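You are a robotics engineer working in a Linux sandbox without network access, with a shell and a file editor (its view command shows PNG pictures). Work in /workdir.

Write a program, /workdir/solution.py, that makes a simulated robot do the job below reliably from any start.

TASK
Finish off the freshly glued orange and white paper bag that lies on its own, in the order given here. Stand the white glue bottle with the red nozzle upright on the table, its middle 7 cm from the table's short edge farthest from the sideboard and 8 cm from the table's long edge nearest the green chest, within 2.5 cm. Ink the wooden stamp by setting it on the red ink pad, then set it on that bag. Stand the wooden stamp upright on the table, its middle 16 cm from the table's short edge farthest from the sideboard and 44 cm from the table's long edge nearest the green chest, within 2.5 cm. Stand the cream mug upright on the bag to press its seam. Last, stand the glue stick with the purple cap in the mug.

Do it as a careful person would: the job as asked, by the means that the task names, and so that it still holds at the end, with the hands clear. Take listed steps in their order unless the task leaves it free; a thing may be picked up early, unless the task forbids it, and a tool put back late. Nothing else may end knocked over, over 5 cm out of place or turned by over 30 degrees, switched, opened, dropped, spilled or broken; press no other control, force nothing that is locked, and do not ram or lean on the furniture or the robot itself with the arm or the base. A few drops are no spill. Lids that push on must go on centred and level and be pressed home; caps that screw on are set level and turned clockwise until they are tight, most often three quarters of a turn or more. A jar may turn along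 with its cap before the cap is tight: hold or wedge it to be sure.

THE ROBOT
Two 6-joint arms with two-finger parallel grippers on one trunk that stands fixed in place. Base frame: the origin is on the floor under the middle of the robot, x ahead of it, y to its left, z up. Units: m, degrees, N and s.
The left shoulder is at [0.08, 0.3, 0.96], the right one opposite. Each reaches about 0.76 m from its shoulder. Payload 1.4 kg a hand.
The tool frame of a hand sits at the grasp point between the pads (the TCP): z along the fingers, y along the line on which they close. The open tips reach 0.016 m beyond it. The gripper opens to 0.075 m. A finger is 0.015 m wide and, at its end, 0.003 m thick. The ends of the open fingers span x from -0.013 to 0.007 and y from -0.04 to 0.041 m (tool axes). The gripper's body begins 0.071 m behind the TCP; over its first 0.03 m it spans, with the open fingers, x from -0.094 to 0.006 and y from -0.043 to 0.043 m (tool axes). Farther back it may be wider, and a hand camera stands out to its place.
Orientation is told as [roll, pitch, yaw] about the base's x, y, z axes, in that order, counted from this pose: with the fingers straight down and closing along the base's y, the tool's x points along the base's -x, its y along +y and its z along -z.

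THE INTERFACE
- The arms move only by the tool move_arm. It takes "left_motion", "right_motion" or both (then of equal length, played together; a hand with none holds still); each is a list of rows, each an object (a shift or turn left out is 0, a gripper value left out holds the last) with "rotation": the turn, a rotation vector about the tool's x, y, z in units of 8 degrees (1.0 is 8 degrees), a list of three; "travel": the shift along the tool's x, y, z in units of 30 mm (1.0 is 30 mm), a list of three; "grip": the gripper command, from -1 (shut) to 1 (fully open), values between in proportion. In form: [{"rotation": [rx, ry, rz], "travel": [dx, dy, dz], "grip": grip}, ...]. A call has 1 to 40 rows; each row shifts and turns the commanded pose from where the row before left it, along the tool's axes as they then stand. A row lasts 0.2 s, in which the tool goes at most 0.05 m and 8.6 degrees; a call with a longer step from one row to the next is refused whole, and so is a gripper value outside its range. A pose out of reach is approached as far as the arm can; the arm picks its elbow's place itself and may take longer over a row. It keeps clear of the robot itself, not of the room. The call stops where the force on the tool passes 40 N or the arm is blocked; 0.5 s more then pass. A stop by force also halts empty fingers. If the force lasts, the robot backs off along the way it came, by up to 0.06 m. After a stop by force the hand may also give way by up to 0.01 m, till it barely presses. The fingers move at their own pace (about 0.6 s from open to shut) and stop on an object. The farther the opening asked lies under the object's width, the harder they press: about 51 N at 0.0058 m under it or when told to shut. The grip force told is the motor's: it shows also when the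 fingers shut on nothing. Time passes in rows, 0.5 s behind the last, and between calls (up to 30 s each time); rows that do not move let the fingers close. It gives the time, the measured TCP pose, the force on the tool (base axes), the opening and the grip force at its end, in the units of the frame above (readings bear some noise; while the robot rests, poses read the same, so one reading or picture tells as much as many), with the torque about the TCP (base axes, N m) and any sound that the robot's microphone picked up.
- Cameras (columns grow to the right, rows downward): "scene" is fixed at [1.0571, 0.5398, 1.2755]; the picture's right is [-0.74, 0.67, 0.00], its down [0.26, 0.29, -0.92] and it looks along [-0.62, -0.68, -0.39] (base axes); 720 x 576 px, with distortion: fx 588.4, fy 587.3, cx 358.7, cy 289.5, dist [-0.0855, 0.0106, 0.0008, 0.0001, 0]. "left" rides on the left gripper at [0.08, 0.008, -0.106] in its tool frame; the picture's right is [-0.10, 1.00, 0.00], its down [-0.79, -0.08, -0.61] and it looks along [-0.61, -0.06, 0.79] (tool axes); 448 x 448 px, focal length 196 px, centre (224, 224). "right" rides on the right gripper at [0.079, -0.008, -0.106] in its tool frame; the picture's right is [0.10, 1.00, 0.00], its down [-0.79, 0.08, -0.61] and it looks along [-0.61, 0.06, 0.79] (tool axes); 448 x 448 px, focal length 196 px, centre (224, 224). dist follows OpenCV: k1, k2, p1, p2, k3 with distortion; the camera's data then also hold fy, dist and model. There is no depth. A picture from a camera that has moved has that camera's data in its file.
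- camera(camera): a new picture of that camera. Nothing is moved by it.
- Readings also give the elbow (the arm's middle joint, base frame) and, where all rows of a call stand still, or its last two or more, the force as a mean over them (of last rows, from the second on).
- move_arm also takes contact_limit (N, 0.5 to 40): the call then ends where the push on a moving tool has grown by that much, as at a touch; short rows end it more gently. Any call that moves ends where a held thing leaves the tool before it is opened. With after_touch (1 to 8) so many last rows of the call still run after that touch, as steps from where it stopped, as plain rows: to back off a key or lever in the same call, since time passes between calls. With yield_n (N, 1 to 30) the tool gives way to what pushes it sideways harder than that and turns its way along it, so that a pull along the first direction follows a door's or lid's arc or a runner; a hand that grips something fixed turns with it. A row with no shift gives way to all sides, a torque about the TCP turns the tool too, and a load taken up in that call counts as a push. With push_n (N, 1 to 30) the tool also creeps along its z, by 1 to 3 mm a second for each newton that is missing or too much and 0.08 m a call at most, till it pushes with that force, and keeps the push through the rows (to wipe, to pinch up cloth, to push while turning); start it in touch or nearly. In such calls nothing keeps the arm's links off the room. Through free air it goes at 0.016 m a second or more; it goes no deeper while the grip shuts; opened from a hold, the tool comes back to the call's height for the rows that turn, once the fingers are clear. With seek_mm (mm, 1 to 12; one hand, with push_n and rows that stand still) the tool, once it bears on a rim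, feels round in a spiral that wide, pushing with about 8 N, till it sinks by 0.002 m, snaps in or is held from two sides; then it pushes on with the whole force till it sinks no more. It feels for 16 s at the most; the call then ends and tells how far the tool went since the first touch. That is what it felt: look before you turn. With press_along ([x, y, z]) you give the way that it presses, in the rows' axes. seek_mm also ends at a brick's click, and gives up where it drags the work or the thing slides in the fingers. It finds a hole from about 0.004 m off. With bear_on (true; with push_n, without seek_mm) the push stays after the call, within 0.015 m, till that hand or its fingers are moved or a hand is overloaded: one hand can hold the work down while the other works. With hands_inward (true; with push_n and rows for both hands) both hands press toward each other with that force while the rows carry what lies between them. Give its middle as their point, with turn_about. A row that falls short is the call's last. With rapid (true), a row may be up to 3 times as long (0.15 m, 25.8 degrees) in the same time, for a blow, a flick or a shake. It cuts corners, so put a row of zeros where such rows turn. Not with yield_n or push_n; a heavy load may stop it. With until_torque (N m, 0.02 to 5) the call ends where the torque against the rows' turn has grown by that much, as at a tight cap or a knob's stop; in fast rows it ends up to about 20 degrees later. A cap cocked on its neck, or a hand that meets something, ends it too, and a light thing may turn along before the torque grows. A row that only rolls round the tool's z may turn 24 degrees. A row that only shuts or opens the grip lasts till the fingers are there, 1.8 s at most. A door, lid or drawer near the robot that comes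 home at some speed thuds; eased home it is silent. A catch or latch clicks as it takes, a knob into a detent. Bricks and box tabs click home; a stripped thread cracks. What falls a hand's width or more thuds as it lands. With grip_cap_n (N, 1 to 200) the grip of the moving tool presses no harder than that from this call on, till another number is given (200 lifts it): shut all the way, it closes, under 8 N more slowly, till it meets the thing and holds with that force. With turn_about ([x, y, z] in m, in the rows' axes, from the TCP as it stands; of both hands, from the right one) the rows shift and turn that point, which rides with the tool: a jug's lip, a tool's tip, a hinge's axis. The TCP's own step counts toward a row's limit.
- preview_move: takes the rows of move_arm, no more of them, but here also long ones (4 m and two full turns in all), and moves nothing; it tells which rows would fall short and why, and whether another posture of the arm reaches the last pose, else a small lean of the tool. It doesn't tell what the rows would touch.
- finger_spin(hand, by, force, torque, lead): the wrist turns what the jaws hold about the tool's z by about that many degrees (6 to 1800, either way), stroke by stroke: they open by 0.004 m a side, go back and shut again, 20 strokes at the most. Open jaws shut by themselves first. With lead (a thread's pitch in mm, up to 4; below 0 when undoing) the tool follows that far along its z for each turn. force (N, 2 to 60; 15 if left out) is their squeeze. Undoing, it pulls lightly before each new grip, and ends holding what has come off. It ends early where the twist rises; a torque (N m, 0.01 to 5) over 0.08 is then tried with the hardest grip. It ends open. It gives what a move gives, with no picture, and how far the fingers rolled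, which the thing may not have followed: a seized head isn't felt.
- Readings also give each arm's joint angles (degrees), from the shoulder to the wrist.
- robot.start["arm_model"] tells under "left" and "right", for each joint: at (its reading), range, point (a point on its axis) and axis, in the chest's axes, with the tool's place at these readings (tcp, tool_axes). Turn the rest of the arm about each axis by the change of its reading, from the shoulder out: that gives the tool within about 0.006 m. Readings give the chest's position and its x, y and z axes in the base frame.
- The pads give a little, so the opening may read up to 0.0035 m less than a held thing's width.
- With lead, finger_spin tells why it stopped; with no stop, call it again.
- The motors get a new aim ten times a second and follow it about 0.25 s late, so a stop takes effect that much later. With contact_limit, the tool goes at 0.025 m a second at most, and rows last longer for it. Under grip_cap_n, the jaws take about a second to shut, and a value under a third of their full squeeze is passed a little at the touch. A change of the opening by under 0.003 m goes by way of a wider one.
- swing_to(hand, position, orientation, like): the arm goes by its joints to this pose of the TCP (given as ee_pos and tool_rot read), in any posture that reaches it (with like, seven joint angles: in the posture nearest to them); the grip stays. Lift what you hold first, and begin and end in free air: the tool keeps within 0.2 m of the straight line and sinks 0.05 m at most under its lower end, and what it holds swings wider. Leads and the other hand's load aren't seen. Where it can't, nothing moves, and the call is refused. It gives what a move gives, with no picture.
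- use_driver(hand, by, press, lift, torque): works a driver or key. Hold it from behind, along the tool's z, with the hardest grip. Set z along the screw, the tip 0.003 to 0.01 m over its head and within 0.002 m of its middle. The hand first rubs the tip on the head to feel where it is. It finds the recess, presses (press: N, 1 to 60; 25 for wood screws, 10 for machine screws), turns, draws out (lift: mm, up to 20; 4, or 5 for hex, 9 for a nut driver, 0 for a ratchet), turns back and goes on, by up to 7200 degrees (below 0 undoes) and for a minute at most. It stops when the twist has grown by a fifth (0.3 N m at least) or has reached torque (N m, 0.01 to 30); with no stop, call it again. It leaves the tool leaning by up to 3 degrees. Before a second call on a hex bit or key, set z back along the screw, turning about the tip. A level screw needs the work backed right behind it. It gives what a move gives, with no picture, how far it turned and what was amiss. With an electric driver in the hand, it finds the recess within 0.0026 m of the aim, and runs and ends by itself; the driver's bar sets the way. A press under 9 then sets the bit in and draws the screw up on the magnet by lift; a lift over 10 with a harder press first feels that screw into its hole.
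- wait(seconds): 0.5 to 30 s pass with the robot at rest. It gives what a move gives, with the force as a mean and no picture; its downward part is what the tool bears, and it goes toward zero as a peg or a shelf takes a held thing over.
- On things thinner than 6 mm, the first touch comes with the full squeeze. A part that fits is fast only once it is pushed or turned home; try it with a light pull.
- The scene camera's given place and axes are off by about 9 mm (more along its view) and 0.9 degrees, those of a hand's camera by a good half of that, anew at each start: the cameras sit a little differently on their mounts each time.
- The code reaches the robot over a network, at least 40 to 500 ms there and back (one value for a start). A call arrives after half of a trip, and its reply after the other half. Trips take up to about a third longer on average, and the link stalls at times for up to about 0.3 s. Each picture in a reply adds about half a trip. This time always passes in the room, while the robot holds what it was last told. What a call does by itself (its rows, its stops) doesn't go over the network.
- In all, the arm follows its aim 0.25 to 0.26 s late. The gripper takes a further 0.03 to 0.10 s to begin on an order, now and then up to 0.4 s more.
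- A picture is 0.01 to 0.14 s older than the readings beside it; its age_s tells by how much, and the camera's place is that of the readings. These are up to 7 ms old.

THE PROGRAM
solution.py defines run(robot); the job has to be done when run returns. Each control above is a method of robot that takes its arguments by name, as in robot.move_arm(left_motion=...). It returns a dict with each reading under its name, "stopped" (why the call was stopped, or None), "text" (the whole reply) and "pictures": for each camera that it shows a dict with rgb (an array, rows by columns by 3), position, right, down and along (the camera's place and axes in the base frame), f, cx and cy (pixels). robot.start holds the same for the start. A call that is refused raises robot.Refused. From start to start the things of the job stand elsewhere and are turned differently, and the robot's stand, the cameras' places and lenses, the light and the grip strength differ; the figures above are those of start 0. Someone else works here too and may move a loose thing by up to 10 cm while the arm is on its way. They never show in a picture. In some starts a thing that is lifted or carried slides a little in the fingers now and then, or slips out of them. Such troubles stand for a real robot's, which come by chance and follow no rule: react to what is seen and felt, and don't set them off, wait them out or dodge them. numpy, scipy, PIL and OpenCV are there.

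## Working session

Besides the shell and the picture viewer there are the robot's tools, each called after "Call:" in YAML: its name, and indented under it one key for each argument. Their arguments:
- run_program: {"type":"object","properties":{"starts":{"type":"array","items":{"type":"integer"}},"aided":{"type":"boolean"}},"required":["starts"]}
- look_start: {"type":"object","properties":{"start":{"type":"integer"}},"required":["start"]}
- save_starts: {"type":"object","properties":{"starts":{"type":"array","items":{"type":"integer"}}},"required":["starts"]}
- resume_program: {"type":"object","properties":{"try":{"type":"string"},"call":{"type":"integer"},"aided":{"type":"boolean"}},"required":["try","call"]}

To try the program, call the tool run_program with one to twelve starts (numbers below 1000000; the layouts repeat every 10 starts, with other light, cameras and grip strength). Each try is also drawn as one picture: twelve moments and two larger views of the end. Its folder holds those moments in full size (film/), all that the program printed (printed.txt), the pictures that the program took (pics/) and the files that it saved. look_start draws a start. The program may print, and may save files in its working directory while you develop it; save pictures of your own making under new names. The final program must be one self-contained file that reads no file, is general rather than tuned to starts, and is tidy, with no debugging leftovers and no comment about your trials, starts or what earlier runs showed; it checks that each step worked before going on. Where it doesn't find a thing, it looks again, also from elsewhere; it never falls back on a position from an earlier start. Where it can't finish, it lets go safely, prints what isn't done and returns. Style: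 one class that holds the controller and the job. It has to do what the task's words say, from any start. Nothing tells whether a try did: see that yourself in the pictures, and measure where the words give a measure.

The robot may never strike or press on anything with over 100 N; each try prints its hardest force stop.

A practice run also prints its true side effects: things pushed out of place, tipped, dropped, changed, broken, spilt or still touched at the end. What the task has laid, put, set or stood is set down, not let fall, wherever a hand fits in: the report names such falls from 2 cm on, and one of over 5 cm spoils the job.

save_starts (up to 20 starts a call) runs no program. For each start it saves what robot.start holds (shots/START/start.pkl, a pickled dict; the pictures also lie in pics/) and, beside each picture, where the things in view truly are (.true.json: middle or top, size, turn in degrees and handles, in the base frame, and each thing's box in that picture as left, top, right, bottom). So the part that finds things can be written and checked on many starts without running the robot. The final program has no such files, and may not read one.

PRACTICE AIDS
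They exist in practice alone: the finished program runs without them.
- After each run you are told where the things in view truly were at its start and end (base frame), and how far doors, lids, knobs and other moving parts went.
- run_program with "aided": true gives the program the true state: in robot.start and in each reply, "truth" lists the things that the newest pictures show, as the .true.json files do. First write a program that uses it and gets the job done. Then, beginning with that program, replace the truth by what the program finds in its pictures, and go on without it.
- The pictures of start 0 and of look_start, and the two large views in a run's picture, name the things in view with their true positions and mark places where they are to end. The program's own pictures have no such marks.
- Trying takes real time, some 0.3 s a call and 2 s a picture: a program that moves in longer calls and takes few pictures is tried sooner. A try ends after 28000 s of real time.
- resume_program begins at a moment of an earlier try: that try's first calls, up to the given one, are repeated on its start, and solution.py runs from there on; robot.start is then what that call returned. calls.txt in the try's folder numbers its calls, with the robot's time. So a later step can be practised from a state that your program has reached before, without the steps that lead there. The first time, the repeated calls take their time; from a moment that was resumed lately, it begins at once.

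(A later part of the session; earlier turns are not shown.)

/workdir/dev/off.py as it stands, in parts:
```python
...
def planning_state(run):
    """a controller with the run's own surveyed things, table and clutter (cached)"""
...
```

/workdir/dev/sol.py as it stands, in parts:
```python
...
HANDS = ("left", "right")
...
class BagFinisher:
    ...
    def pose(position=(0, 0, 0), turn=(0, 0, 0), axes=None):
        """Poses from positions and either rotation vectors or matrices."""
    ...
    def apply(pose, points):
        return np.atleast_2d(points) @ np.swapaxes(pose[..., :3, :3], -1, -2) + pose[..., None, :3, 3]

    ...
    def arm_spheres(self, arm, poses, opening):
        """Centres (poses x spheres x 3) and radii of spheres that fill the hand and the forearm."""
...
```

View /workdir/dev/a.png

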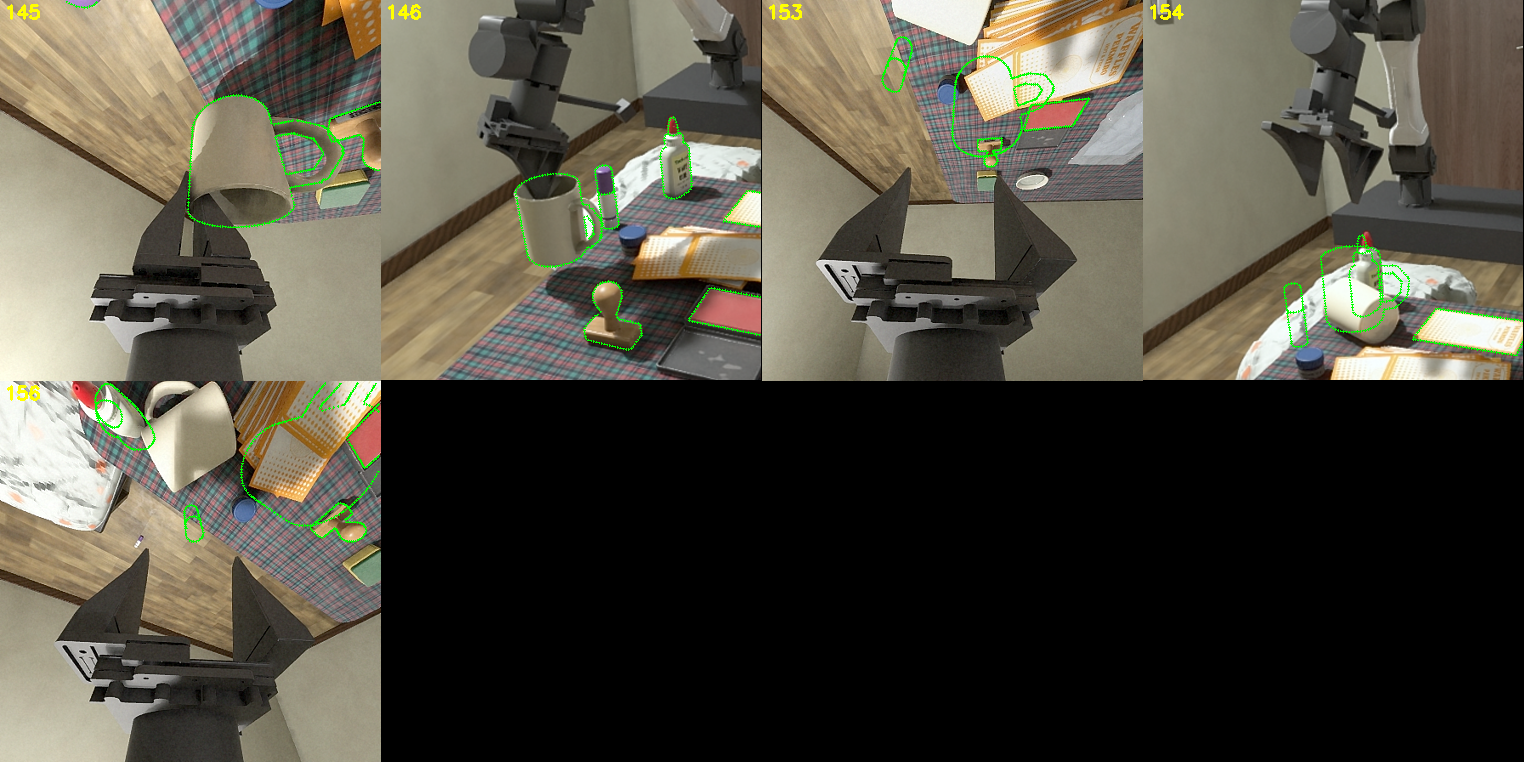

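```bash
cd /workdir; export OMP_NUM_THREADS=1 OPENBLAS_NUM_THREADS=1; cat dev/x4.py; grep -h "thud\|TRUE" runs/013_start2203/printed.txt | head; timeout 100 python dev/rep.py 013_start2203 1 140 160 | cut -c1-200 | head -20
```

```text
# for every logged carry: the route chosen, its least load clearance and its height
from rep import *
for run in sys.argv[1:]:
    B,log,notes=planning_state(run); out=[]
    for c in notes:
        if c['name']!='carry' or c['r'] is None: continue
        n=[n for n in notes if n['name']=='check_load' and n['n']<=c['n0']][-1]
        h=[h for h in HANDS if n['grasps'][h] is not None][0]; arm=B.arms[h]; th=B.things[n['thing']]
        for k,p in n['poses'].items(): B.things[k].pose=p.copy(); B.things[k].held=False
        th.held=True; G=n['grasps'][h]; start=n['tools'][h]; end=B.shifted(c['r']@G,(.112 if th.name=='glue stick' and c['r'][2,3]>.756 else LIFT)*UP)
        path=B.route(arm,start,end,th.holds[0].width,th,G)
        if path is None: out.append(th.name[-6:]+' None'); continue
        P=path@np.linalg.inv(G); ob=B.obstacles(th.name); low=B.apply(P,th.surface[::7])[...,2].min(-1)-.75
        ends=np.minimum(*(np.linalg.norm(path[:,:3,3]-p[:3,3],axis=1) for p in (start,end)))
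        g=B.load_clearance(th,P,ob)[ends>.04]
        out.append(f"{th.name[-6:]} gap{g.min(initial=.099)*1000:.0f} top{low.max()*1000:.0f}")
    print(run,' | '.join(out),flush=True)
141 load q0.86 G[-31 20 80] lean24 roll-1 w6.4 | err[ 8 -4 2] tilt 0/1 foot0.788
142 FAULT drop mug at 15/33 z0.821
145 carry NONE
   Giving up: I cannot find the mug.
Not done: stand the mug on the bag; stand the glue stick in the mug.
calls 182 real 807
```

```bash
cd /workdir; export OMP_NUM_THREADS=1 OPENBLAS_NUM_THREADS=1; cat dev/off.py; cat dev/logtail.py
```

```text
import sys,time; sys.path.insert(0,'/workdir/dev')
from lib import load,truth,table,pickle,np,cv2,json
from mont import mont
from sol import *
np.set_printoptions(precision=1,suppress=True,linewidth=200)
def draw(B,view,items,k=1.5):
    im=cv2.resize(view.rgb[...,::-1],None,fx=k,fy=k,interpolation=cv2.INTER_CUBIC)
    for thing,pose in items:
        if pose is None: continue
        for _,px,_,_ in B.outline(view,thing,pose,np.ones_like(view.free)):
            for p in px: cv2.circle(im,np.int32((p*k-.5)*4).tolist(),3,(0,255,0),-1,shift=2)
    return im
def from_log(run,idx):
    log=pickle.load(open(f'/workdir/runs/{run}/log.pkl','rb'))
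    B=BagFinisher(Record(start=log[0])); B.scenes=[B.make_view('scene',log[0]['pictures']['scene'])]
    V=[B.make_view(h,log[0]['pictures'][h]) for h in HANDS]
    for i in idx:
        B.reading=log[i]; V.append(B.make_view(log[i]['tag'],log[i]['pictures'][log[i]['tag']]))
    return B,V,log
NAMES={'glue bottle':'glue bottle','stamp':'rubber stamp','mug':'mug','glue stick':'glue stick','ink pad':'ink pad','bag':'folded bag blank'}
def true_pose(T,name):
    t=T[NAMES[name]]; P=BagFinisher.pose; yaw=np.radians(t.get('yaw',0))
    if name=='bag':
        c=np.array(t['corners']); d=max(c[0]-c[3],c[0]-c[1],key=np.linalg.norm); return P(np.r_[c.mean(0)[:2],.752],UP*np.arctan2(d[1],d[0]))
    if name=='ink pad': return P(t['top'],UP*yaw)
    if name=='glue bottle': return P(t['centre'],UP*yaw)@P(turn=(np.radians(t['tilt']),0,0))@P((0,0,-.0495))
    return P(np.r_[t['centre'][:2],t['foot_top_z'][0]],UP*yaw)@P((-.019*(name=='mug'),0,0))
def getlog(run): return pickle.load(open(f'/workdir/runs/{run}/log.pkl','rb'))
def survey_views(run,n=10):
    log=getlog(run); st=log[0]
    B=BagFinisher(Record(start=st)); B.scenes=[B.make_view('scene',st['pictures']['scene'])]
    V=[B.make_view(h,st['pictures'][h]) for h in HANDS]
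    for e in log[1:]:
        if e['call']!='camera': B.reading.update({k:v for k,v in e.items() if k!='pictures'}); continue
        c=e['args']['camera']; v=B.make_view(c,e['pictures'][c])
        if c=='scene': B.scenes.append(v); break
        V.append(v)
    return B,V,log
def layout_truth(s):
    T={}
    for k in (s%10,s%10+10):
        for c in ('left','right','scene'):
            for t in json.load(open(f'/workdir/shots/{k}/pics/000_{c}.true.json'))['things']:
                if t['name']!='ink pad' or 'top' in t: T[t['name']]=t
    return T
RUNS=[0,1,2,3,4,5,8,9,11,16]
def gold_views(run):
    log=pickle.load(open(f'/workdir/dev/gold/{run}.log','rb')); st=log[0]
    B=BagFinisher(Record(start=st)); B.scenes=[B.make_view('scene',st['pictures']['scene'])]
    V=[B.make_view(h,st['pictures'][h]) for h in HANDS]
    for e in log[1:]:
        if e['call']!='camera': B.reading.update({k:v for k,v in e.items() if k!='pictures'}); continue
        c=e['args']['camera']; v=B.make_view(c,e['pictures'][c])
        if c=='scene': B.scenes.append(v); break
        V.append(v)
    return B,V,pickle.load(open(f'/workdir/dev/gold/{run}.pkl','rb'))
import glob as _g,os as _o
GOLD=sorted(_o.path.basename(p)[:-4] for p in _g.glob('/workdir/dev/gold/*.pkl'))
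def gold_state(run):
    B,V,G=gold_views(run); B.gains=G['gains']; B.error=G['error'].copy()
    for h in HANDS: B.arms[h].mount=G['mounts'][h]
    for v in B.scenes: v.change=B.error[:6].copy(); B.place_view(v)
    for v,p in zip(V,G['pairs']):
        B.expect(v)
        if p is not None: v.pairs=p; B.matched.append(v)
    B.update_reference(); B.adjust(); return B,V,G
def planning_state(run):
    """a controller with the run's own surveyed things, table and clutter (cached)"""
    f=f'/tmp/plan_{run}.pkl'
    B,V,log=survey_views(run); notes=log[0]['notes']; s=[n for n in notes if n['name']=='survey'][0]
    for k,p in s['poses'].items(): B.things[k].pose=p.copy(); B.things[k].missing=False
    B.table=s['table']
    if not _o.path.exists(f):
        for t in B.things.values(): t.pose=None
        B.calibrate(V); B.map_cloth(V+[B.scenes[-1]]); pickle.dump((B.cloth,B.on_cloth,B.error),open(f,'wb'))
        for k,p in s['poses'].items(): B.things[k].pose=p.copy()
    B.cloth,B.on_cloth,B.error=pickle.load(open(f,'rb')); B.map_clutter()
    return B,log,notes


# ---- development logging (not part of the final program)
import pickle as _pickle, traceback as _traceback, time as _time
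_run = run
class _Logged:
    def __init__(s, robot):
        s._r = robot; s.Refused = robot.Refused; s.log = []; s.notes = []
        s.start = {k: v for k, v in robot.start.items() if k != 'truth'}
        s._keep('start', {}, robot.start)
    def _keep(s, name, kw, r):
        d = {k: v for k, v in r.items() if k not in ('pictures', 'text')}
        d['pictures'] = {c: dict(p) for c, p in (r.get('pictures') or {}).items()}
        d['call'] = name; d['args'] = kw; d['text'] = ' | '.join(l for l in r.get('text', '').split('\n') if l[:5] not in ('left_', 'right', 'chest', 'truth', 'left ') and l[:2] != 't:')[:300]
        s.log.append(d)
    def __getattr__(s, name):
        def f(**kw):
            r = getattr(s._r, name)(**kw); s._keep(name, kw, r)
            return {k: v for k, v in r.items() if k != 'truth'}
        return f
def run(robot):
    R = _Logged(robot); t0 = _time.time()
    try:
        _run(R)
    except Exception:
        print(_traceback.format_exc()[-1200:])
    _pickle.dump(R.log, open('log.pkl', 'wb'))
    print('calls', len(R.log), 'real', round(_time.time() - t0))
def _wrap(name):
    f = getattr(BagFinisher, name)
    def g(self, *a, **k):
        t0 = _time.time(); n0 = len(self.robot.log); r = f(self, *a, **k)
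        info = {'n0': n0, 'n': len(self.robot.log), 'name': name, 'time': _time.time() - t0,
                'poses': {n: None if t.pose is None else t.pose.copy() for n, t in self.things.items()},
                'missing': [n for n, t in self.things.items() if t.missing],
                'tools': {h: self.tool(x) for h, x in self.arms.items()}, 'table': self.table,
                'grasps': {h: x.grasp if x.load else None for h, x in self.arms.items()},
                'thing': next((x.name for x in a if hasattr(x, 'surface')), None) or next((x.load.name for x in self.arms.values() if x.load), None)}
        if name == 'plan_next': info['r'] = r and dict(thing=r.thing.name, hand=r.arm.hand, cost=r.cost, grasp=r.grasp, shift=r.shift, place=r.placing.pose, aside=r.aside is not None)
        elif name == 'take_view': info['r'] = dict(cam=a[0], pose=r.pose.copy(), origin=r.origin.copy(), matched=any(v is r for v in self.matched), free=np.packbits(r.free > 0))
        elif name == 'carry': info['r'] = r and r.pose
        elif name == 'move_to': info['r'] = (r, self.difference(a[1], self.tool(a[0])))
        elif name == 'attempt': info['r'] = (a[0].text, r); info['thing'] = a[0].thing.name; _pickle.dump(self.robot.log, open('log.pkl', 'wb'))
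        elif name == 'revise': info['r'] = [s.done for s in a[0]]
        elif name in ('line_up', 'still_fits'): info['r'] = bool(r)
        else: info['r'] = r
        if name != 'fit' or a[0].name != 'fingers': self.robot.log[0].setdefault('notes', []).append(info)
        return r
    setattr(BagFinisher, name, g)
for _n in ('recognise survey plan_next take_view fit search track review check_load pick_up carry set_down move_to attempt find travel revise line_up still_fits put_aside inspect approach').split():
    _wrap(_n)
```

```bash
cd /workdir/dev; export OMP_NUM_THREADS=1 OPENBLAS_NUM_THREADS=1; cat > y1.py <<'E'
from rep import *
from scipy.spatial import cKDTree
for run,lo in (('014_start2203',146),('013_start2203',141)):
    B,log,notes=planning_state(run)
    n=[n for n in notes if n['name']=='check_load' and n['n']<=lo+1][-1]
    h=[h for h in HANDS if n['grasps'][h] is not None][0]; arm=B.arms[h]; th=B.things[n['thing']]
    for k,p in n['poses'].items(): B.things[k].pose=p.copy(); B.things[k].held=False
    G=n['grasps'][h]; T=n['tools'][h]
    e=[e for e in log[lo:lo+3] if e['call']=='move_arm'][0]
    rows=e['args'][h+'_motion']
    st=B.things['glue stick']; tree=cKDTree(B.apply(st.pose,st.surface))
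    print(run,len(rows),'stick',st.pose[:3,3]*1000)
    for r in rows:
        T=T@B.pose(np.array(r['travel'])*.03,np.radians(np.array(r['rotation'])*8))
        P=T@np.linalg.inv(G); pts=B.apply(P,th.surface)
        c,rad=B.arm_spheres(arm,T[None],.007)
        print(P[:3,3]*1000,'mug gap %.0f'%(tree.query(pts)[0].min()*1000),'hand gap %.0f'%((tree.query(c[0])[0]-rad).min()*1000),'low %.0f'%(pts[:,2].min()*1000))
E
timeout 500 python y1.py
```

```text
014_start2203 8 stick [ 458.5 -343.8  752.1]
[ 593.3 -335.7  815.1] mug gap 84 hand gap 90 low 815
[ 578.6 -319.   816. ] mug gap 72 hand gap 91 low 816
[ 560.6 -300.5  815.6] mug gap 60 hand gap 76 low 815
[ 542.6 -282.   815.2] mug gap 54 hand gap 65 low 815
[ 524.4 -263.7  814.8] mug gap 53 hand gap 60 low 814
[ 506.2 -245.5  814.6] mug gap 59 hand gap 62 low 814
[ 488.  -227.5  814.4] mug gap 69 hand gap 70 low 814
[ 483.4 -223.   814.3] mug gap 73 hand gap 73 low 814
013_start2203 8 stick [ 459.3 -341.9  752.2]
[ 597.8 -337.   813.7] mug gap 88 hand gap 91 low 814
[ 583.1 -321.6  819.5] mug gap 74 hand gap 97 low 819
[ 565.  -303.7  819. ] mug gap 61 hand gap 81 low 819
[ 546.9 -285.9  818.5] mug gap 53 hand gap 69 low 818
[ 528.8 -268.1  818.1] mug gap 51 hand gap 62 low 818
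[ 510.6 -250.3  817.7] mug gap 54 hand gap 61 low 817
[ 492.4 -232.7  817.4] mug gap 63 hand gap 68 low 817
[ 487.9 -228.2  817.4] mug gap 66 hand gap 71 low 817
```

```bash
cd /workdir; cat dev/build.sh; dev/build.sh final; wc solution.py; awk 'length>120{print FILENAME": "FNR": "length}' solution.py; cat dev/p1.py
```

```text
#!/bin/bash
cd /workdir/dev; cat p0.py p1.py p2.py p3.py $(ls p4.py p5.py 2>/dev/null) > sol.py
if [ "$1" = log ]; then cat sol.py logtail.py faults.py > ../solution.py; elif [ "$1" = final ]; then cp sol.py ../solution.py; fi
  1829  12023 105423 solution.py
    # ------------------------------------------------------------------ the things' shapes

    @staticmethod
    def lathe(colour, profile, half=(1, 1), squareness=2, sides=24):
        """A convex part: rings at the profile's (height, radius), stretched by half."""
        angle = (np.arange(sides) + 0.5) * 2 * np.pi / sides
        ring = np.c_[np.cos(angle), np.sin(angle)]
        ring = np.sign(ring) * np.abs(ring) ** (2 / squareness) * half
        rings = np.array([np.c_[ring * radius, np.full(sides, z)] for z, radius in profile])
        return Record(colour=colour, rings=rings, corners=rings.reshape(-1, 3))

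    @staticmethod
    def hold(height, width, opening, force, leans, radius=0, first=0, step=15, backs=(0,), cost=0, play=0.006):
        """A place to pinch a thing.

        first and step give the fingers' azimuths and backs how far they stop short. Shut jaws that stand wider
        than width and play have caught something else.
        """
        return Record(height=height, width=width, opening=opening, force=force, leans=leans, radius=radius,
                      first=np.radians(first), step=np.radians(step), backs=backs, cost=cost, play=play)

    def build_thing(self, name, parts, sure, key, rests, holds=(), labels=()):
        """sure is the agreement with pictures that counts as found, key the point that is searched for
        first, and rests are the (turns about z, x and y, height) in which the thing can rest."""
        surface, probes = [], {}
        for part in parts:
            for low, high in zip(part.rings, part.rings[1:]):
                steps = int(np.linalg.norm(high - low, axis=1).max() / 0.003) + 2
                surface.append(np.linspace(low, high, steps).reshape(-1, 3))
            outer = part.rings[np.ptp(part.rings, axis=1).any(1)]
            rings = np.linspace(outer[0], outer[-1], 3)[:, ::outer.shape[1] // 6].reshape(-1, 3)
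            inner = 0.7 * rings + 0.3 * rings.mean(0)
            probes.setdefault(part.colour, []).extend(inner if np.ptp(inner) > 0.09 or part is parts[0] else inner[::3])
        surface = np.concatenate(surface)
        surface = surface[np.unique(np.rint(surface / 0.003), axis=0, return_index=True)[1]]
        foot = np.ptp(parts[0].corners, axis=0) / 2 + (0.013, 0.013, 0)
        surround = [foot * (x, y, 1) for x, y in itertools.product(np.linspace(-1, 1, 5), repeat=2)
                    if 1 in (abs(x), abs(y))]
        rests = [self.pose((0, 0, height), axes=Rotation.from_euler("zxy", turns, degrees=True).as_matrix())
                 for turns, height in rests]
        return Record(name=name, parts=parts, surface=surface, tree=cKDTree(surface), surround=np.array(surround),
                      probes={colour: np.array(points) for colour, points in probes.items()}, key=np.array(key),
                      middle=(surface.min(0) + surface.max(0)) / 2, rests=rests, flat=not holds, holds=holds,
                      round=np.ptp(np.ptp(surface[:, :2], axis=0)) < 0.005, labels=labels, sure=sure,
                      pose=None, held=False, missing=True, placed=False)

    def build_things(self):
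        """Each thing's origin is in the middle of its foot, with z along its upright axis."""
        lathe, upright = self.lathe, ((0, 0, 0), 0)
        bottle = [
            lathe("white", [(0, 0), (0, 0.86), (0.005, 1), (0.076, 1), (0.083, 0.86), (0.088, 0.55)],
                  (0.0265, 0.015), 3.2, 36),
            lathe("white", [(0.088, 0.015), (0.103, 0.015), (0.103, 0)]),
            lathe("red", [(0.108, 0.0085), (0.12, 0.0075), (0.133, 0.004), (0.135, 0.002)], sides=12)]
        stamp = [
            lathe("wood", [(0.004, 0), (0.004, 1), (0.018, 1), (0.018, 0)], (0.03, 0.0148), 12, 36),
            lathe("wood", [(0.018, 0.0085), (0.036, 0.007)], sides=12),
            lathe("wood", [(0.036, 0.007), (0.05, 0.0127), (0.058, 0.0155), (0.065, 0.016),
                           (0.072, 0.0125), (0.078, 0.002)])]
        stamp_labels = [Record(corners=np.array(list(itertools.product((-0.026, 0.026), [side], (0.003, 0.0165)))),
                               facing=np.array([0, side, 0])) for side in (-0.015, 0.015)]
        mug = [lathe("cream", [(0, 0), (0, 0.036), (0.005, 0.039), (0.095, 0.039), (0.095, 0.0345),
                               (MUG_FLOOR, 0.0345), (MUG_FLOOR, 0)], sides=64)]
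        bow = np.array([(0.039, 0, 0.075), (0.059, 0, 0.075), (0.072, 0, 0.059), (0.069, 0, 0.038),
                        (0.055, 0, 0.024), (0.039, 0, 0.021)])
        for start, end in zip(bow, bow[1:]):
            tube = lathe("cream", [(0, 0.0052), (np.linalg.norm(end - start), 0.0052)], sides=12)
            place = self.pose(start, (0, np.arctan2(*(end - start)[::2]), 0))
            mug.append(Record(colour="cream", rings=self.apply(place, tube.rings),
                              corners=self.apply(place, tube.corners)))
        stick = [lathe("pale", [(0, 0), (0, 0.0122), (0.059, 0.0122)]),
                 lathe("purple", [(0.059, 0.012), (0.094, 0.012), (0.097, 0.009), (0.097, 0)])]
        pad = [lathe("ink", [(0, 1), (0, 1), (0, 0)], (0.0517, 0.033), 60)]
        bag = [lathe("paper", [(0, 1), (0, 1), (0, 0)], (0.0825, 0.0525), 200)]
        leans = np.arange(-64, 65, 8)
        bottle_holds = [self.hold(height, width, FULL_OPENING, 25, np.arange(-110, 111, 5), first=first, step=180,
                                  backs=(0.002, 0.006, 0.009), cost=8 * abs(height - 0.05))
                        for height in (0.048, 0.062) for first, width in ((90, 0.053), (0, 0.03))]
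        things = [
            self.build_thing("glue stick", stick, 0.5, (0, 0, 0.078), [upright, ((0, 90, 0), 0.012)],
                             [self.hold(0.084, 0.024, 0.06, 25, leans, backs=(0.002, 0.007), play=0.002),
                              self.hold(0.084, 0.024, 0.038, 25, leans, backs=(0.007,), cost=1, play=0.002)]),
            self.build_thing("glue bottle", bottle, 0.55, (0, 0, 0.118),
                             [upright, ((0, 90, 0), 0.015), ((0, 0, 90), 0.0265)], bottle_holds),
            self.build_thing("stamp", stamp, 0.55, (0, 0, 0.06), [upright, ((0, 88, 0), 0.0148), ((0, 0, 104), 0.032)],
                             [self.hold(0.063, 0.032, 0.068, 40, leans, backs=(-0.002, 0.005))], stamp_labels),
            self.build_thing("mug", mug, 0.62, (0, 0, 0.06), [upright, ((-28, 90, 0), 0.039), ((208, 90, 0), 0.039)],
                             [self.hold(0.082, 0.006, 0.036, 200, leans, radius=0.0367),
                              self.hold(0.087, 0.006, 0.036, 200, (-72, -64, 64, 72), radius=0.0367, cost=3)]),
            self.build_thing("ink pad", pad, 0.75, (0, 0, 0), [((0, 0, 0), 0.014)]),
            self.build_thing("bag", bag, 0.86, (0, 0, 0), [((0, 0, 0), 0.002)])]
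        return {thing.name: thing for thing in things}

    # ------------------------------------------------------------------ the arms' model

    def build_arm(self, hand):
        model = self.reading["arm_model"][hand]
        points, axes = np.array(model["point"])[JOINTS], np.array(model["axis"])[JOINTS]
        angles, sense = np.radians(model["at"])[JOINTS], np.sign(axes[0, 2])
        outward = np.array([np.cos(sense * angles[0]), np.sin(sense * angles[0]), 0])
        forearm = points[3] - points[2]
        wrist = points[4] + axes[4] * ((points[5] - points[4]) @ axes[4])
        tool = self.read_pose(hand)
        first = len(SCENE_SPREAD) + len(ARM_SPREAD) * HANDS.index(hand)
        mount = np.linalg.inv(tool) @ self.camera_pose(self.reading["pictures"][hand])
        return Record(
            hand=hand, sense=sense, limits=np.radians(model["range"])[JOINTS],
            base=np.r_[points[0, :2], points[1, 2]] + self.reading["chest position"],
            shoulder=(points[1] - points[0]) @ outward, upper=np.linalg.norm(points[2] - points[1]),
            fore=np.linalg.norm(forearm), wrist=np.linalg.norm(wrist - points[3]),
            kink=np.arctan2(forearm @ outward, forearm[2]) - angles[1] - angles[2],
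            tcp=np.array(model["tool_axes"]) @ (model["tcp"] - wrist),
            errors=np.arange(first, first + len(ARM_SPREAD)), given_mount=mount, mount=mount,
            command=tool, residual=(np.zeros(3), np.zeros(6)), load=None, hold=None, grasp=None)

    def read_pose(self, hand):
        turn = Rotation.from_euler("xyz", self.reading[hand + "_tool_rot"], degrees=True)
        return self.pose(self.reading[hand + "_ee_pos"], axes=turn.as_matrix() * [-1, 1, -1])

    def opening(self, arm):
        return self.reading[arm.hand + "_grip_width"]

    def chain(self, arm, angles):
        """For joint angles (... x 6): a point on and the direction of each axis, and the tool's pose."""
        swing, roll, spin = (arm.sense * angles[..., i, None] for i in (0, 4, 5))
        outward = np.concatenate([np.cos(swing), np.sin(swing), 0 * swing], -1)
        across = np.cross(UP, outward)
        slopes = np.cumsum(angles[..., 1:4], -1)

        def along(slope):
            return np.sin(slope)[..., None] * outward + np.cos(slope)[..., None] * UP

        shoulder = arm.base + arm.shoulder * outward
        elbow = shoulder + arm.upper * along(slopes[..., 0])
        bend = elbow + arm.fore * along(slopes[..., 1] + arm.kink)
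        wrist = bend + arm.wrist * along(slopes[..., 2])
        hinge = along(slopes[..., 2] + np.pi / 2)
        roll = roll - arm.sense * np.pi / 2
        z = np.cos(roll) * along(slopes[..., 2]) - np.sin(roll) * across
        x = np.cos(spin) * hinge + np.sin(spin) * np.cross(z, hinge)
        axes = np.stack([x, np.cross(z, x), z], -1)
        points = np.stack([arm.base + 0 * wrist, shoulder, elbow, bend, wrist, wrist], -2)
        directions = np.stack([UP + 0 * z, across, across, across, hinge, z], -2)
        return points, directions, self.pose(wrist + axes @ arm.tcp, axes=axes)

    @staticmethod
    def solve(arm, poses):
        """Joint angles for tool poses, and how far they stay from any limit (below 0: out of reach)."""
        x, z = poses[..., :3, 0], poses[..., :3, 2]
        wrist = poses[..., :3, 3] - poses[..., :3, :3] @ arm.tcp - arm.base
        swing = np.arctan2(wrist[..., 1], wrist[..., 0])
        cos, sin = np.cos(swing), np.sin(swing)
        slope = np.arctan2(z[..., 0] * cos + z[..., 1] * sin, z[..., 2]) % (2 * np.pi)
        roll = np.pi / 2 - arm.sense * np.arcsin(np.clip(z[..., 1] * cos - z[..., 0] * sin, -1, 1))
        hinge = np.stack([np.cos(slope) * cos, np.cos(slope) * sin, -np.sin(slope)], -1)
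        spin = arm.sense * np.arctan2((np.cross(hinge, x) * z).sum(-1), (hinge * x).sum(-1))
        out = np.hypot(wrist[..., 0], wrist[..., 1]) - arm.shoulder - arm.wrist * np.sin(slope)
        height = wrist[..., 2] - arm.wrist * np.cos(slope)
        stretch = (out ** 2 + height ** 2 - arm.upper ** 2 - arm.fore ** 2) / (2 * arm.upper * arm.fore)
        fold = np.arccos(np.clip(stretch, -1, 1))
        lean = np.arctan2(out, height) - np.arctan2(arm.fore * np.sin(fold), arm.upper + arm.fore * np.cos(fold))
        elbow = fold - arm.kink
        angles = np.stack([arm.sense * swing, lean, elbow, slope - lean - elbow, roll, spin], -1)
        slack = np.minimum(angles - arm.limits[:, 0], arm.limits[:, 1] - angles).min(-1)
        return angles, np.minimum(slack, (fold - 0.25) / 2.5)

    def error_effects(self, arm, read):
        """How each of the arm's errors displaces the tool from where it is read (6 x errors)."""
        points, directions, _ = self.chain(arm, self.solve(arm, read)[0])
        twists = np.c_[np.cross(directions, read[:3, 3] - points), directions]
        masses = [(1.4, points[1:3].mean(0)), (1.0, points[2:4].mean(0)), (0.8, points[4]),
                  (0.8, points[4] + 0.07 * directions[5])]
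        sag = [twists[joint] * sum(np.cross(place - points[joint], -9.8 * mass * UP) @ directions[joint]
                                   for mass, place in masses[joint - 1:]) for joint in range(1, 5)]
        return np.c_[twists.T, np.array(sag).T, np.kron(np.eye(2), read[:3, :3])]

    def tool_error(self, arm, read):
        """The calibrated error, with what the last picture showed beyond it if that was taken nearby."""
        place, residual = arm.residual
        nearness = np.exp(-(np.linalg.norm(read[:3, 3] - place) / 0.15) ** 2)
        return self.error_effects(arm, read) @ self.error[arm.errors] + nearness * residual

    def tool(self, arm):
        """Where the tool truly is."""
        read = self.read_pose(arm.hand)
        return self.displaced(read, self.tool_error(arm, read))

    def as_read(self, arm, pose):
        """What the arm reads when its tool truly is at pose."""
        read = pose
        for _ in range(2):
            read = self.displaced(pose, -self.tool_error(arm, read))
        return read

    @staticmethod
    def gripper_parts(opening):
        """The gripper as convex parts in the tool frame; only the fingers' outlines are exact."""
        def finger(side, colour, *sections):
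            corners = [(x, side * (opening / 2 + y), z) for z, back, thick, back_thick in sections
                       for x, y in ((0.003, 0), (0.003, thick), (back, 0), (back, back_thick))]
            return Record(colour=colour, corners=np.array(corners))

        def block(*spans):
            return Record(colour=None, corners=np.array(list(itertools.product(*spans))))

        tip, waist, root = (0.016, -0.002, 0.0028, 0.0025), (-0.04, -0.041, 0.022, 0.008), (-0.062, -0.09, 0.029, 0.02)
        return ([finger(side, "steel", tip, waist) for side in (-1, 1)]
                + [finger(side, None, waist, root) for side in (-1, 1)]
                + [block((0.003, -0.09), (-0.052, 0.052), (-0.056, -0.09)),
                   block((-0.012, -0.07), (-0.03, 0.03), (-0.09, -0.15))])

    @staticmethod
    def hand_spheres(opening):
        """Spheres (x, y, z, radius) in the tool frame that fill the fingers, body and camera."""
        spheres = []
        for z in (0.014, 0.009, 0.004, -0.002, -0.009, -0.017, -0.026, -0.037, -0.05):
            radius = np.interp(-z, (-0.016, 0.05), (0.0015, 0.013))
            back = np.interp(-z, (-0.016, 0, 0.037, 0.05), (-0.006, -0.014, -0.045, -0.08))
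            count = int((0.005 - back - 2 * radius) / max(1.4 * radius, 0.004)) + 2
            for x, side in itertools.product(np.linspace(back + radius, 0.005 - radius, count), (-1, 1)):
                spheres.append((x, side * (opening / 2 + radius), z, radius))
        spheres += [(x, y, -0.074, 0.026) for x in np.linspace(-0.078, -0.012, 4)
                    for y in np.linspace(-0.04, 0.04, 5)]
        spheres += [(-0.044, 0, z, 0.04) for z in (-0.1, -0.125, -0.15, -0.175)]
        spheres += [(x, 0, -0.108, 0.016) for x in (0, 0.02, 0.04, 0.06)]
        return np.array(spheres + [(0.085, 0, -0.109, 0.027), (-0.08, 0, -0.1, 0.032)])

    def arm_spheres(self, arm, poses, opening):
        """Centres (poses x spheres x 3) and radii of spheres that fill the hand and the forearm."""
        hand = self.hand_spheres(opening)
        points, directions, _ = self.chain(arm, self.solve(arm, poses)[0])
        links = np.linspace(points[:, 3], points[:, 2], 6, axis=1)
        motor = points[:, 4:5] - 0.06 * directions[:, 4:5]
        centres = np.concatenate([self.apply(poses, hand[:, :3]), links, motor], 1)
        return centres, np.r_[hand[:, 3], np.full(7, 0.05)]
```

```bash
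cd /workdir; cat dev/p2.py
```

```text
    # ------------------------------------------------------------------ pictures

    def camera_pose(self, picture):
        left, _, right = np.linalg.svd(np.array([picture[key] for key in ("right", "down", "along")]).T)
        return self.pose(picture["position"], axes=left @ right)

    def make_view(self, name, picture):
        """A picture with its lens, the pose at which it was read and the pixels free of the robot."""
        arm = self.arms.get(name)
        view = Record(camera=name, arm=arm, rgb=np.asarray(picture["rgb"]), read=self.camera_pose(picture), colours={},
                      focal=np.array([picture["f"], picture.get("fy", picture["f"])]),
                      centre=np.array([picture["cx"], picture["cy"]]),
                      distortion=np.array(picture.get("dist", np.zeros(5))), change=self.error[:6].copy())
        if arm:
            view.read = view.read @ np.linalg.inv(arm.given_mount)
            view.effects = self.error_effects(arm, view.read)
            view.change, view.opening = view.effects @ self.error[arm.errors], self.opening(arm)
        self.place_view(view)
        robot = np.zeros(view.rgb.shape[:2], np.uint8)
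        for other in self.arms.values():
            if other is arm:
                robot |= cv2.dilate(self.silhouette(view, self.gripper_parts(view.opening), view.origin),
                                    np.ones((7, 7) if self.matched else (21, 21)))
                continue
            centres, radii = self.arm_spheres(other, self.tool(other)[None], self.opening(other))
            for pixel, depth, radius in zip(*self.project(view, centres[0]), radii):
                if depth > 0.06:
                    cv2.circle(robot, np.int32(pixel).tolist(), int(view.focal[0] * (radius + 0.006) / depth), 1, -1)
        view.free = (1 - robot).astype(np.float32)
        for thing in self.things.values():
            if thing.pose is not None and not thing.flat:
                robot |= cv2.dilate(self.silhouette(view, thing.parts, thing.pose), np.ones((7, 7)))
        view.bare = 1 - robot
        return view

    def balanced(self, view):
        """The picture without its grain and its camera's colour cast, which burnt-out pixels do not have."""
        image = self.blur(view.rgb, 0.6)
        unburnt = np.clip((255 - image.min(-1, keepdims=True)) / 60, 0, 1)
        return image * (1 + np.float32(self.gains[view.camera] - 1) * unburnt)

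    def place_view(self, view):
        view.origin = self.displaced(view.read, view.change)
        view.pose = view.origin @ view.arm.mount if view.arm else view.origin

    def take_view(self, name):
        """A new picture; once the robot is calibrated, it refines the calibration too."""
        view = self.make_view(name, self.robot.camera(camera=name)["pictures"][name])
        if not view.arm:
            self.scenes = self.scenes[:2] + [view]
        elif self.matched:
            for old in self.matched:
                old.colours = {}
            self.locate_view(view)
        return view

    @staticmethod
    def distort(view, flat):
        k1, k2, p1, p2, k3 = view.distortion
        x, y = flat[..., 0], flat[..., 1]
        r = np.minimum(x * x + y * y, 2)
        gain = 1 + r * (k1 + r * (k2 + r * k3))
        return np.stack([x * gain + 2 * p1 * x * y + p2 * (r + 2 * x * x),
                         y * gain + 2 * p2 * x * y + p1 * (r + 2 * y * y)], -1)

    def project(self, view, points):
        """Pixels and depths of points; points behind the camera land far outside the picture."""
        local = (points - view.pose[:3, 3].astype(points.dtype)) @ view.pose[:3, :3].astype(points.dtype)
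        depth = local[..., 2]
        flat = np.where(depth[..., None] > 0.005, local[..., :2] / np.maximum(depth, 0.005)[..., None], 20)
        return (self.distort(view, flat) if view.distortion.any() else flat) * view.focal + view.centre, depth

    def on_table(self, view, pixels):
        """Where the rays through pixels meet the table's plane."""
        flat = seen = (pixels - view.centre) / view.focal
        for _ in range(4 * view.distortion.any()):
            flat = flat + seen - self.distort(view, flat)
        rays = np.c_[flat, np.ones(len(flat))] @ view.pose[:3, :3].T
        return view.pose[:3, 3] + rays * (TABLE_TOP - view.pose[2, 3]) / rays[:, 2:]

    def plane_motion(self, view, points):
        """How points seen on the table's plane move as the view is displaced (n x 2 x 6)."""
        rays = points - view.pose[:3, 3]
        onto_plane = np.eye(3) - rays[:, :, None] * UP / rays[:, 2, None, None]
        return (onto_plane @ self.point_motion(points, view.origin[:3, 3]))[:, :2]

    def silhouette(self, view, parts, pose):
        mask = np.zeros(view.rgb.shape[:2], np.uint8)
        for part in parts:
            pixels, depth = self.project(view, self.apply(pose, part.corners))
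            if (depth > 0.005).sum() > 2:
                corners = np.int32(np.clip(pixels[depth > 0.005] - 0.5, -2000, 2000) * 8)
                cv2.fillConvexPoly(mask, cv2.convexHull(corners), 1, shift=3)
        return mask

    # ------------------------------------------------------------------ calibration

    def plan_view(self, view):
        """The picture laid on the table's plane: the cloth, its check pattern and the edges of the papers on it."""
        pixels, depth = self.project(view, GRID)
        image = self.sample(self.balanced(view), pixels)
        sharp = depth ** 2 / (view.focal[0] * (view.pose[2, 3] - TABLE_TOP)) < 0.009
        seen = cv2.erode(np.uint8((self.sample(np.float32(view.bare), pixels) > 0.99) & sharp), np.ones((3, 3))) > 0
        light = image.sum(-1) + 12
        redness, warmth = (image[..., 0] - image[..., 1]) / light, (image[..., 1] - image[..., 2]) / light
        plain = seen & (np.abs(warmth + 0.01) < 0.05) & (light < 480) & (np.abs(redness - 0.03) < 0.25)
        checked = (self.blur(plain & (redness < -0.025), 6) > 0.05) & (self.blur(plain & (redness > 0.05), 6) > 0.05)
        whole = cv2.morphologyEx(np.uint8(plain & checked), cv2.MORPH_CLOSE, np.ones((3, 3)))
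        cloth = np.float32(cv2.erode(whole, np.ones((3, 3))))

        def mean(values, sigma, where=cloth):
            return self.blur(values * where, sigma) / (self.blur(where, sigma) + 1e-4)

        pattern = []
        for values, sigma, weight in ((redness, 7, 1.0), (np.log(light), 3, 0.6)):
            detail = mean(values, 1) - mean(values, sigma)
            pattern.append(weight * cloth * np.clip(detail / np.sqrt(mean(detail ** 2, 7) + 2e-5), -2, 2))
        paper = np.clip(5 * np.log(light / (np.median(light[cloth > 0]) if cloth.any() else 200)) - 2.75, -1, 1)
        return Record(image=image, seen=seen, whole=whole > 0, cloth=cloth, pattern=np.stack(pattern, -1),
                      edges=np.float32(seen * (paper - mean(paper, 2.5, seen))))

    def balance(self, views):
        """Sets each camera's gains so that it sees the cloth in its usual hue."""
        for camera, gains in self.gains.items():
            plans = [self.plan_view(view) for view in views if view.camera == camera]
            cloth = np.concatenate([plan.image[plan.cloth > 0] for plan in plans])
            if len(cloth) > 1000:
                gains *= CLOTH_HUE * cloth[:, 1].mean() / cloth.mean(0)
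        for view in views:
            view.colours = {}

    def update_reference(self):
        plans = [self.plan_view(view) for view in self.scenes]
        count, seen = sum(plan.cloth for plan in plans), sum(np.float32(plan.seen) for plan in plans)
        self.reference = Record(pattern=sum(plan.pattern for plan in plans) / np.maximum(count, 1)[..., None],
                                edges=sum(plan.edges for plan in plans) / np.maximum(seen, 1),
                                cloth=np.minimum(count, 1), change=self.error[:6].copy())

    def correlate(self, plan, reach, edge_weight=0):
        """For patches of a plan view: their places, and how well each fits the reference at shifts of up to reach.

        The check repeats; the papers' edges tell which repeat is the right one.
        """
        half, reference = 10, self.reference
        size, span = (2 * half + 1,) * 2, half + reach
        cover = cv2.blur(plan.cloth * cv2.blur(reference.cloth, (reach, reach)), size)
        telling = (cover > 0.35) | (edge_weight * cv2.blur(plan.edges ** 2, size) > 0.15)
        own_energy, energy = (plan.pattern ** 2).sum(-1), (reference.pattern ** 2).sum(-1)
        layers = ((reference.pattern, plan.pattern), (energy, plan.cloth), (reference.cloth, own_energy),
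                  (reference.edges, plan.edges / np.prod(size, dtype=np.float32)))
        points, fits = [], []
        for i, j in itertools.product(*(range(span, length - span, 12) for length in cover.shape)):
            if telling[i, j]:
                patch, window = (np.s_[i - far:i + far + 1, j - far:j + far + 1] for far in (half, span))
                check, theirs, own, edges = (cv2.matchTemplate(fixed[window], moving[patch], cv2.TM_CCORR)
                                             for fixed, moving in layers)
                fits.append(check / np.sqrt((theirs + 25) * (own + 25)) + edge_weight * edges)
                weight = plan.cloth[patch] * reference.cloth[patch] + 1e-3
                points.append((GRID[patch] * weight[..., None]).sum((0, 1), float) / weight.sum(dtype=float))
        return np.reshape(points, (-1, 3)), np.reshape(fits, (-1, 2 * reach + 1, 2 * reach + 1))

    def open_displacements(self, view):
        """How the view may still be displaced against the scene (a covariance's root), and by how many cells."""
        ahead = self.on_table(view, view.centre * np.array([[0.5, 0.2], [1.5, 0.2], [1, 0.6]]))
        own, theirs = (self.plane_motion(other, ahead).reshape(6, 6) for other in (view, self.scenes[0]))
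        effects = np.zeros((6, len(self.error)))
        effects[:, :6], effects[:, view.arm.errors] = -np.linalg.lstsq(own, theirs, rcond=1e-2)[0], view.effects
        root = np.linalg.cholesky(effects @ self.error_covariance @ effects.T + np.diag((1.5 * VIEW_SPREAD) ** 2))
        return root, int(np.clip(3 * np.linalg.norm(own @ root, axis=1).mean() / CELL, 7, 32))

    def search_view(self, view):
        """Tries the displacements that are still open, takes the one that fits best and tells its lead."""
        root, reach = self.open_displacements(view)
        points, fits = self.correlate(self.plan_view(view), reach, EDGE_WEIGHT)
        if len(points) < 8:
            return 0
        motion = self.plane_motion(view, points) @ root / CELL
        patches = np.arange(len(points))[:, None]

        def score(tries):
            cells = np.clip(np.rint(motion @ tries.T).astype(int) + reach, 0, 2 * reach)
            return fits[patches, cells[:, 0], cells[:, 1]].sum(0) - 0.2 * (tries ** 2).sum(1)

        tries = self.random.normal(size=(reach, 30 * reach, 6))
        tries[0, 0] = 0
        tries = tries.reshape(-1, 6)[np.argsort(-np.ravel([score(batch) for batch in tries]))[:3 * reach]]
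        stiffness = np.einsum("kai,kaj->ij", motion, motion) / len(points) / 6 + 2 * np.eye(6)
        step = np.linalg.cholesky(np.linalg.inv(stiffness))
        for size in np.geomspace(0.8, 0.1, 10):
            near = tries[:, None] + size * self.random.normal(size=(len(tries), 40, 6)) @ step.T
            near[:, 0] = tries
            scores = score(near.reshape(-1, 6)).reshape(len(tries), -1)
            tries, scores = near[np.arange(len(tries)), scores.argmax(1)], scores.max(1)
        best = tries[scores.argmax()]
        rivals = np.linalg.norm(motion @ (tries - best).T, axis=1).mean(0) > 6
        view.change = view.change + root @ best
        self.place_view(view)
        return scores.max() - scores[rivals].max(initial=0)

    def match_view(self, view):
        """Pairs the view's pixels with the scene camera's where both show the same bit of cloth; False if few do."""
        reach, own, theirs = 4, [], []
        points, fits = self.correlate(self.plan_view(view), reach)
        for point, fit in zip(points, fits):
            i, j = np.unravel_index(fit.argmax(), fit.shape)
            if fit[i, j] > 0.55 and 0 < min(i, j) and max(i, j) < 2 * reach:
                before, after = fit[[i - 1, i], [j, j - 1]], fit[[i + 1, i], [j, j + 1]]
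                peak = (i, j) + (after - before) / (4 * fit[i, j] - 2 * after - 2 * before + 1e-9)
                own.append(point)
                theirs.append(point + CELL * np.r_[peak - reach, 0])
        if len(own) < max(8, 0.4 * len(points)):
            return False
        scene = Record(**{**vars(self.scenes[0]), "change": self.reference.change})
        self.place_view(scene)
        view.pairs = self.project(view, np.array(own))[0], self.project(scene, np.array(theirs))[0]
        return True

    def adjust(self):
        """Fits the scene camera's, the arms' and each picture's errors to all pixel pairs."""
        count = len(self.error)
        for _ in range(5):
            normal, pull, views = np.diag(self.error_spread ** -2.0), -self.error / self.error_spread ** 2, []
            for view in self.matched:
                own, theirs = self.on_table(view, view.pairs[0]), self.on_table(self.scenes[0], view.pairs[1])
                rows = np.zeros((2 * len(own) + 6, 6 + count))
                rows[:-6, :6] = self.plane_motion(view, own).reshape(-1, 6)
                rows[:-6, 6:12] = -self.plane_motion(self.scenes[0], theirs).reshape(-1, 6)
                rows[-6:, :6], rows[-6:, 6 + view.arm.errors] = np.eye(6), -view.effects
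                gaps, residual = (theirs - own)[:, :2], self.unexplained(view)
                trust = 1 / (1 + (gaps ** 2).sum(1) / (0.002 ** 2 + np.median((gaps ** 2).sum(1))))
                weights = np.r_[np.repeat(trust, 2) / 0.0015 ** 2, VIEW_SPREAD ** -2.0]
                block, side = rows.T @ (rows * weights[:, None]), rows.T @ (weights * np.r_[gaps.ravel(), -residual])
                inverse = np.linalg.inv(block[:6, :6])
                normal += block[6:, 6:] - block[6:, :6] @ inverse @ block[:6, 6:]
                pull += side[6:] - block[6:, :6] @ inverse @ side[:6]
                views.append((view, inverse @ side[:6], inverse @ block[:6, 6:]))
            self.error_covariance = np.linalg.inv(normal)
            step = self.error_covariance @ pull
            self.error += step
            for view, alone, coupling in views:
                view.change = view.change + alone - coupling @ step
            for view in self.scenes:
                view.change = self.error[:6].copy()
            for view in self.matched + self.scenes:
                self.place_view(view)
        if np.abs(self.error[:6] - self.reference.change).max() > 0.0005:
            self.update_reference()

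    def expect(self, view):
        """Places a hand picture by the calibration alone."""
        view.change = view.effects @ self.error[view.arm.errors]
        self.place_view(view)

    def unexplained(self, view):
        return view.change - view.effects @ self.error[view.arm.errors]

    def misfit(self, view):
        return np.linalg.norm(self.unexplained(view) / VIEW_SPREAD)

    def consistent(self):
        return all(self.misfit(view) < WORST_MISFIT for view in self.matched)

    def locate_view(self, view):
        """Adds a hand picture to the calibration, if its cloth can be matched beyond doubt."""
        self.expect(view)
        if self.search_view(view) > 1.5 and self.match_view(view):
            self.matched.append(view)
            self.adjust()
            view.arm.residual = view.read[:3, 3], self.unexplained(view)
        else:
            self.expect(view)

    def unmatched(self, views):
        return [view for view in views if all(view is not other for other in self.matched)]

    def reconcile(self, views):
        """Drops the matched pictures that the others contradict, and matches the rest by what those tell."""
        self.adjust()
        while not self.consistent():
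            self.matched = sorted(self.matched, key=self.misfit)[:-1]
            self.adjust()
        for view in self.unmatched(views):
            self.locate_view(view)
        self.matched = [view for view in self.matched if self.match_view(view)]
        self.adjust()
        for view in self.unmatched(views):
            self.expect(view)

    def undo_slip(self, arm):
        """Shifts an arm's pictures together if they fit better a whole repeat of the check away; True if so."""
        reach, views = 30, [view for view in self.matched if view.arm is arm]
        total = np.zeros((2 * reach + 1,) * 2)
        for view in views:
            total += self.correlate(self.plan_view(view), reach, 4 * EDGE_WEIGHT)[1].sum(0)
        slip = np.array(np.unravel_index(total.argmax(), total.shape)) - reach
        if np.abs(slip).max() < 6 or total.max() < total[reach, reach] + 5:
            return False
        for view in views:
            view.change[:2] += CELL * slip
            self.place_view(view)
        self.matched = [view for view in self.matched if view.arm is not arm or self.match_view(view)]
        return True

    def calibrate_mount(self, arm, views):
        """Finds how the camera sits on the hand from the open fingers' outlines."""
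        fingers = Record(name="fingers", parts=self.gripper_parts(views[0].opening), middle=np.zeros(3), labels=())
        camera = self.pose(axes=arm.given_mount[:3, :3])
        fixed = [Record(**{**vars(view), "pose": camera, "free": np.ones_like(view.free)}) for view in views]
        pose, _ = self.fit(fingers, self.pose(-arm.given_mount[:3, 3]), fixed, [0.005] * 3 + [0.006] * 3,
                           reach=0.014, frame=np.eye(4))
        arm.mount = np.linalg.inv(pose) @ camera

    def calibrate(self, views):
        """Calibrates on hand pictures; it takes rounds, since one repeat of the check may be taken for another."""
        for _ in range(2):
            self.balance(views + self.scenes)
        for arm in self.arms.values():
            self.calibrate_mount(arm, [view for view in views if view.arm is arm])
        self.update_reference()
        for view in views:
            self.expect(view)
        for doubt in (1, 0.6):
            self.error_covariance = doubt * np.diag(self.error_spread ** 2)
            self.matched = [view for view in views if self.search_view(view) > 1.5 and self.match_view(view)]
            self.reconcile(views)
        for _ in range(3):
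            if not any([self.undo_slip(arm) for arm in self.arms.values()]) and self.consistent():
                break
            self.reconcile(views)
```

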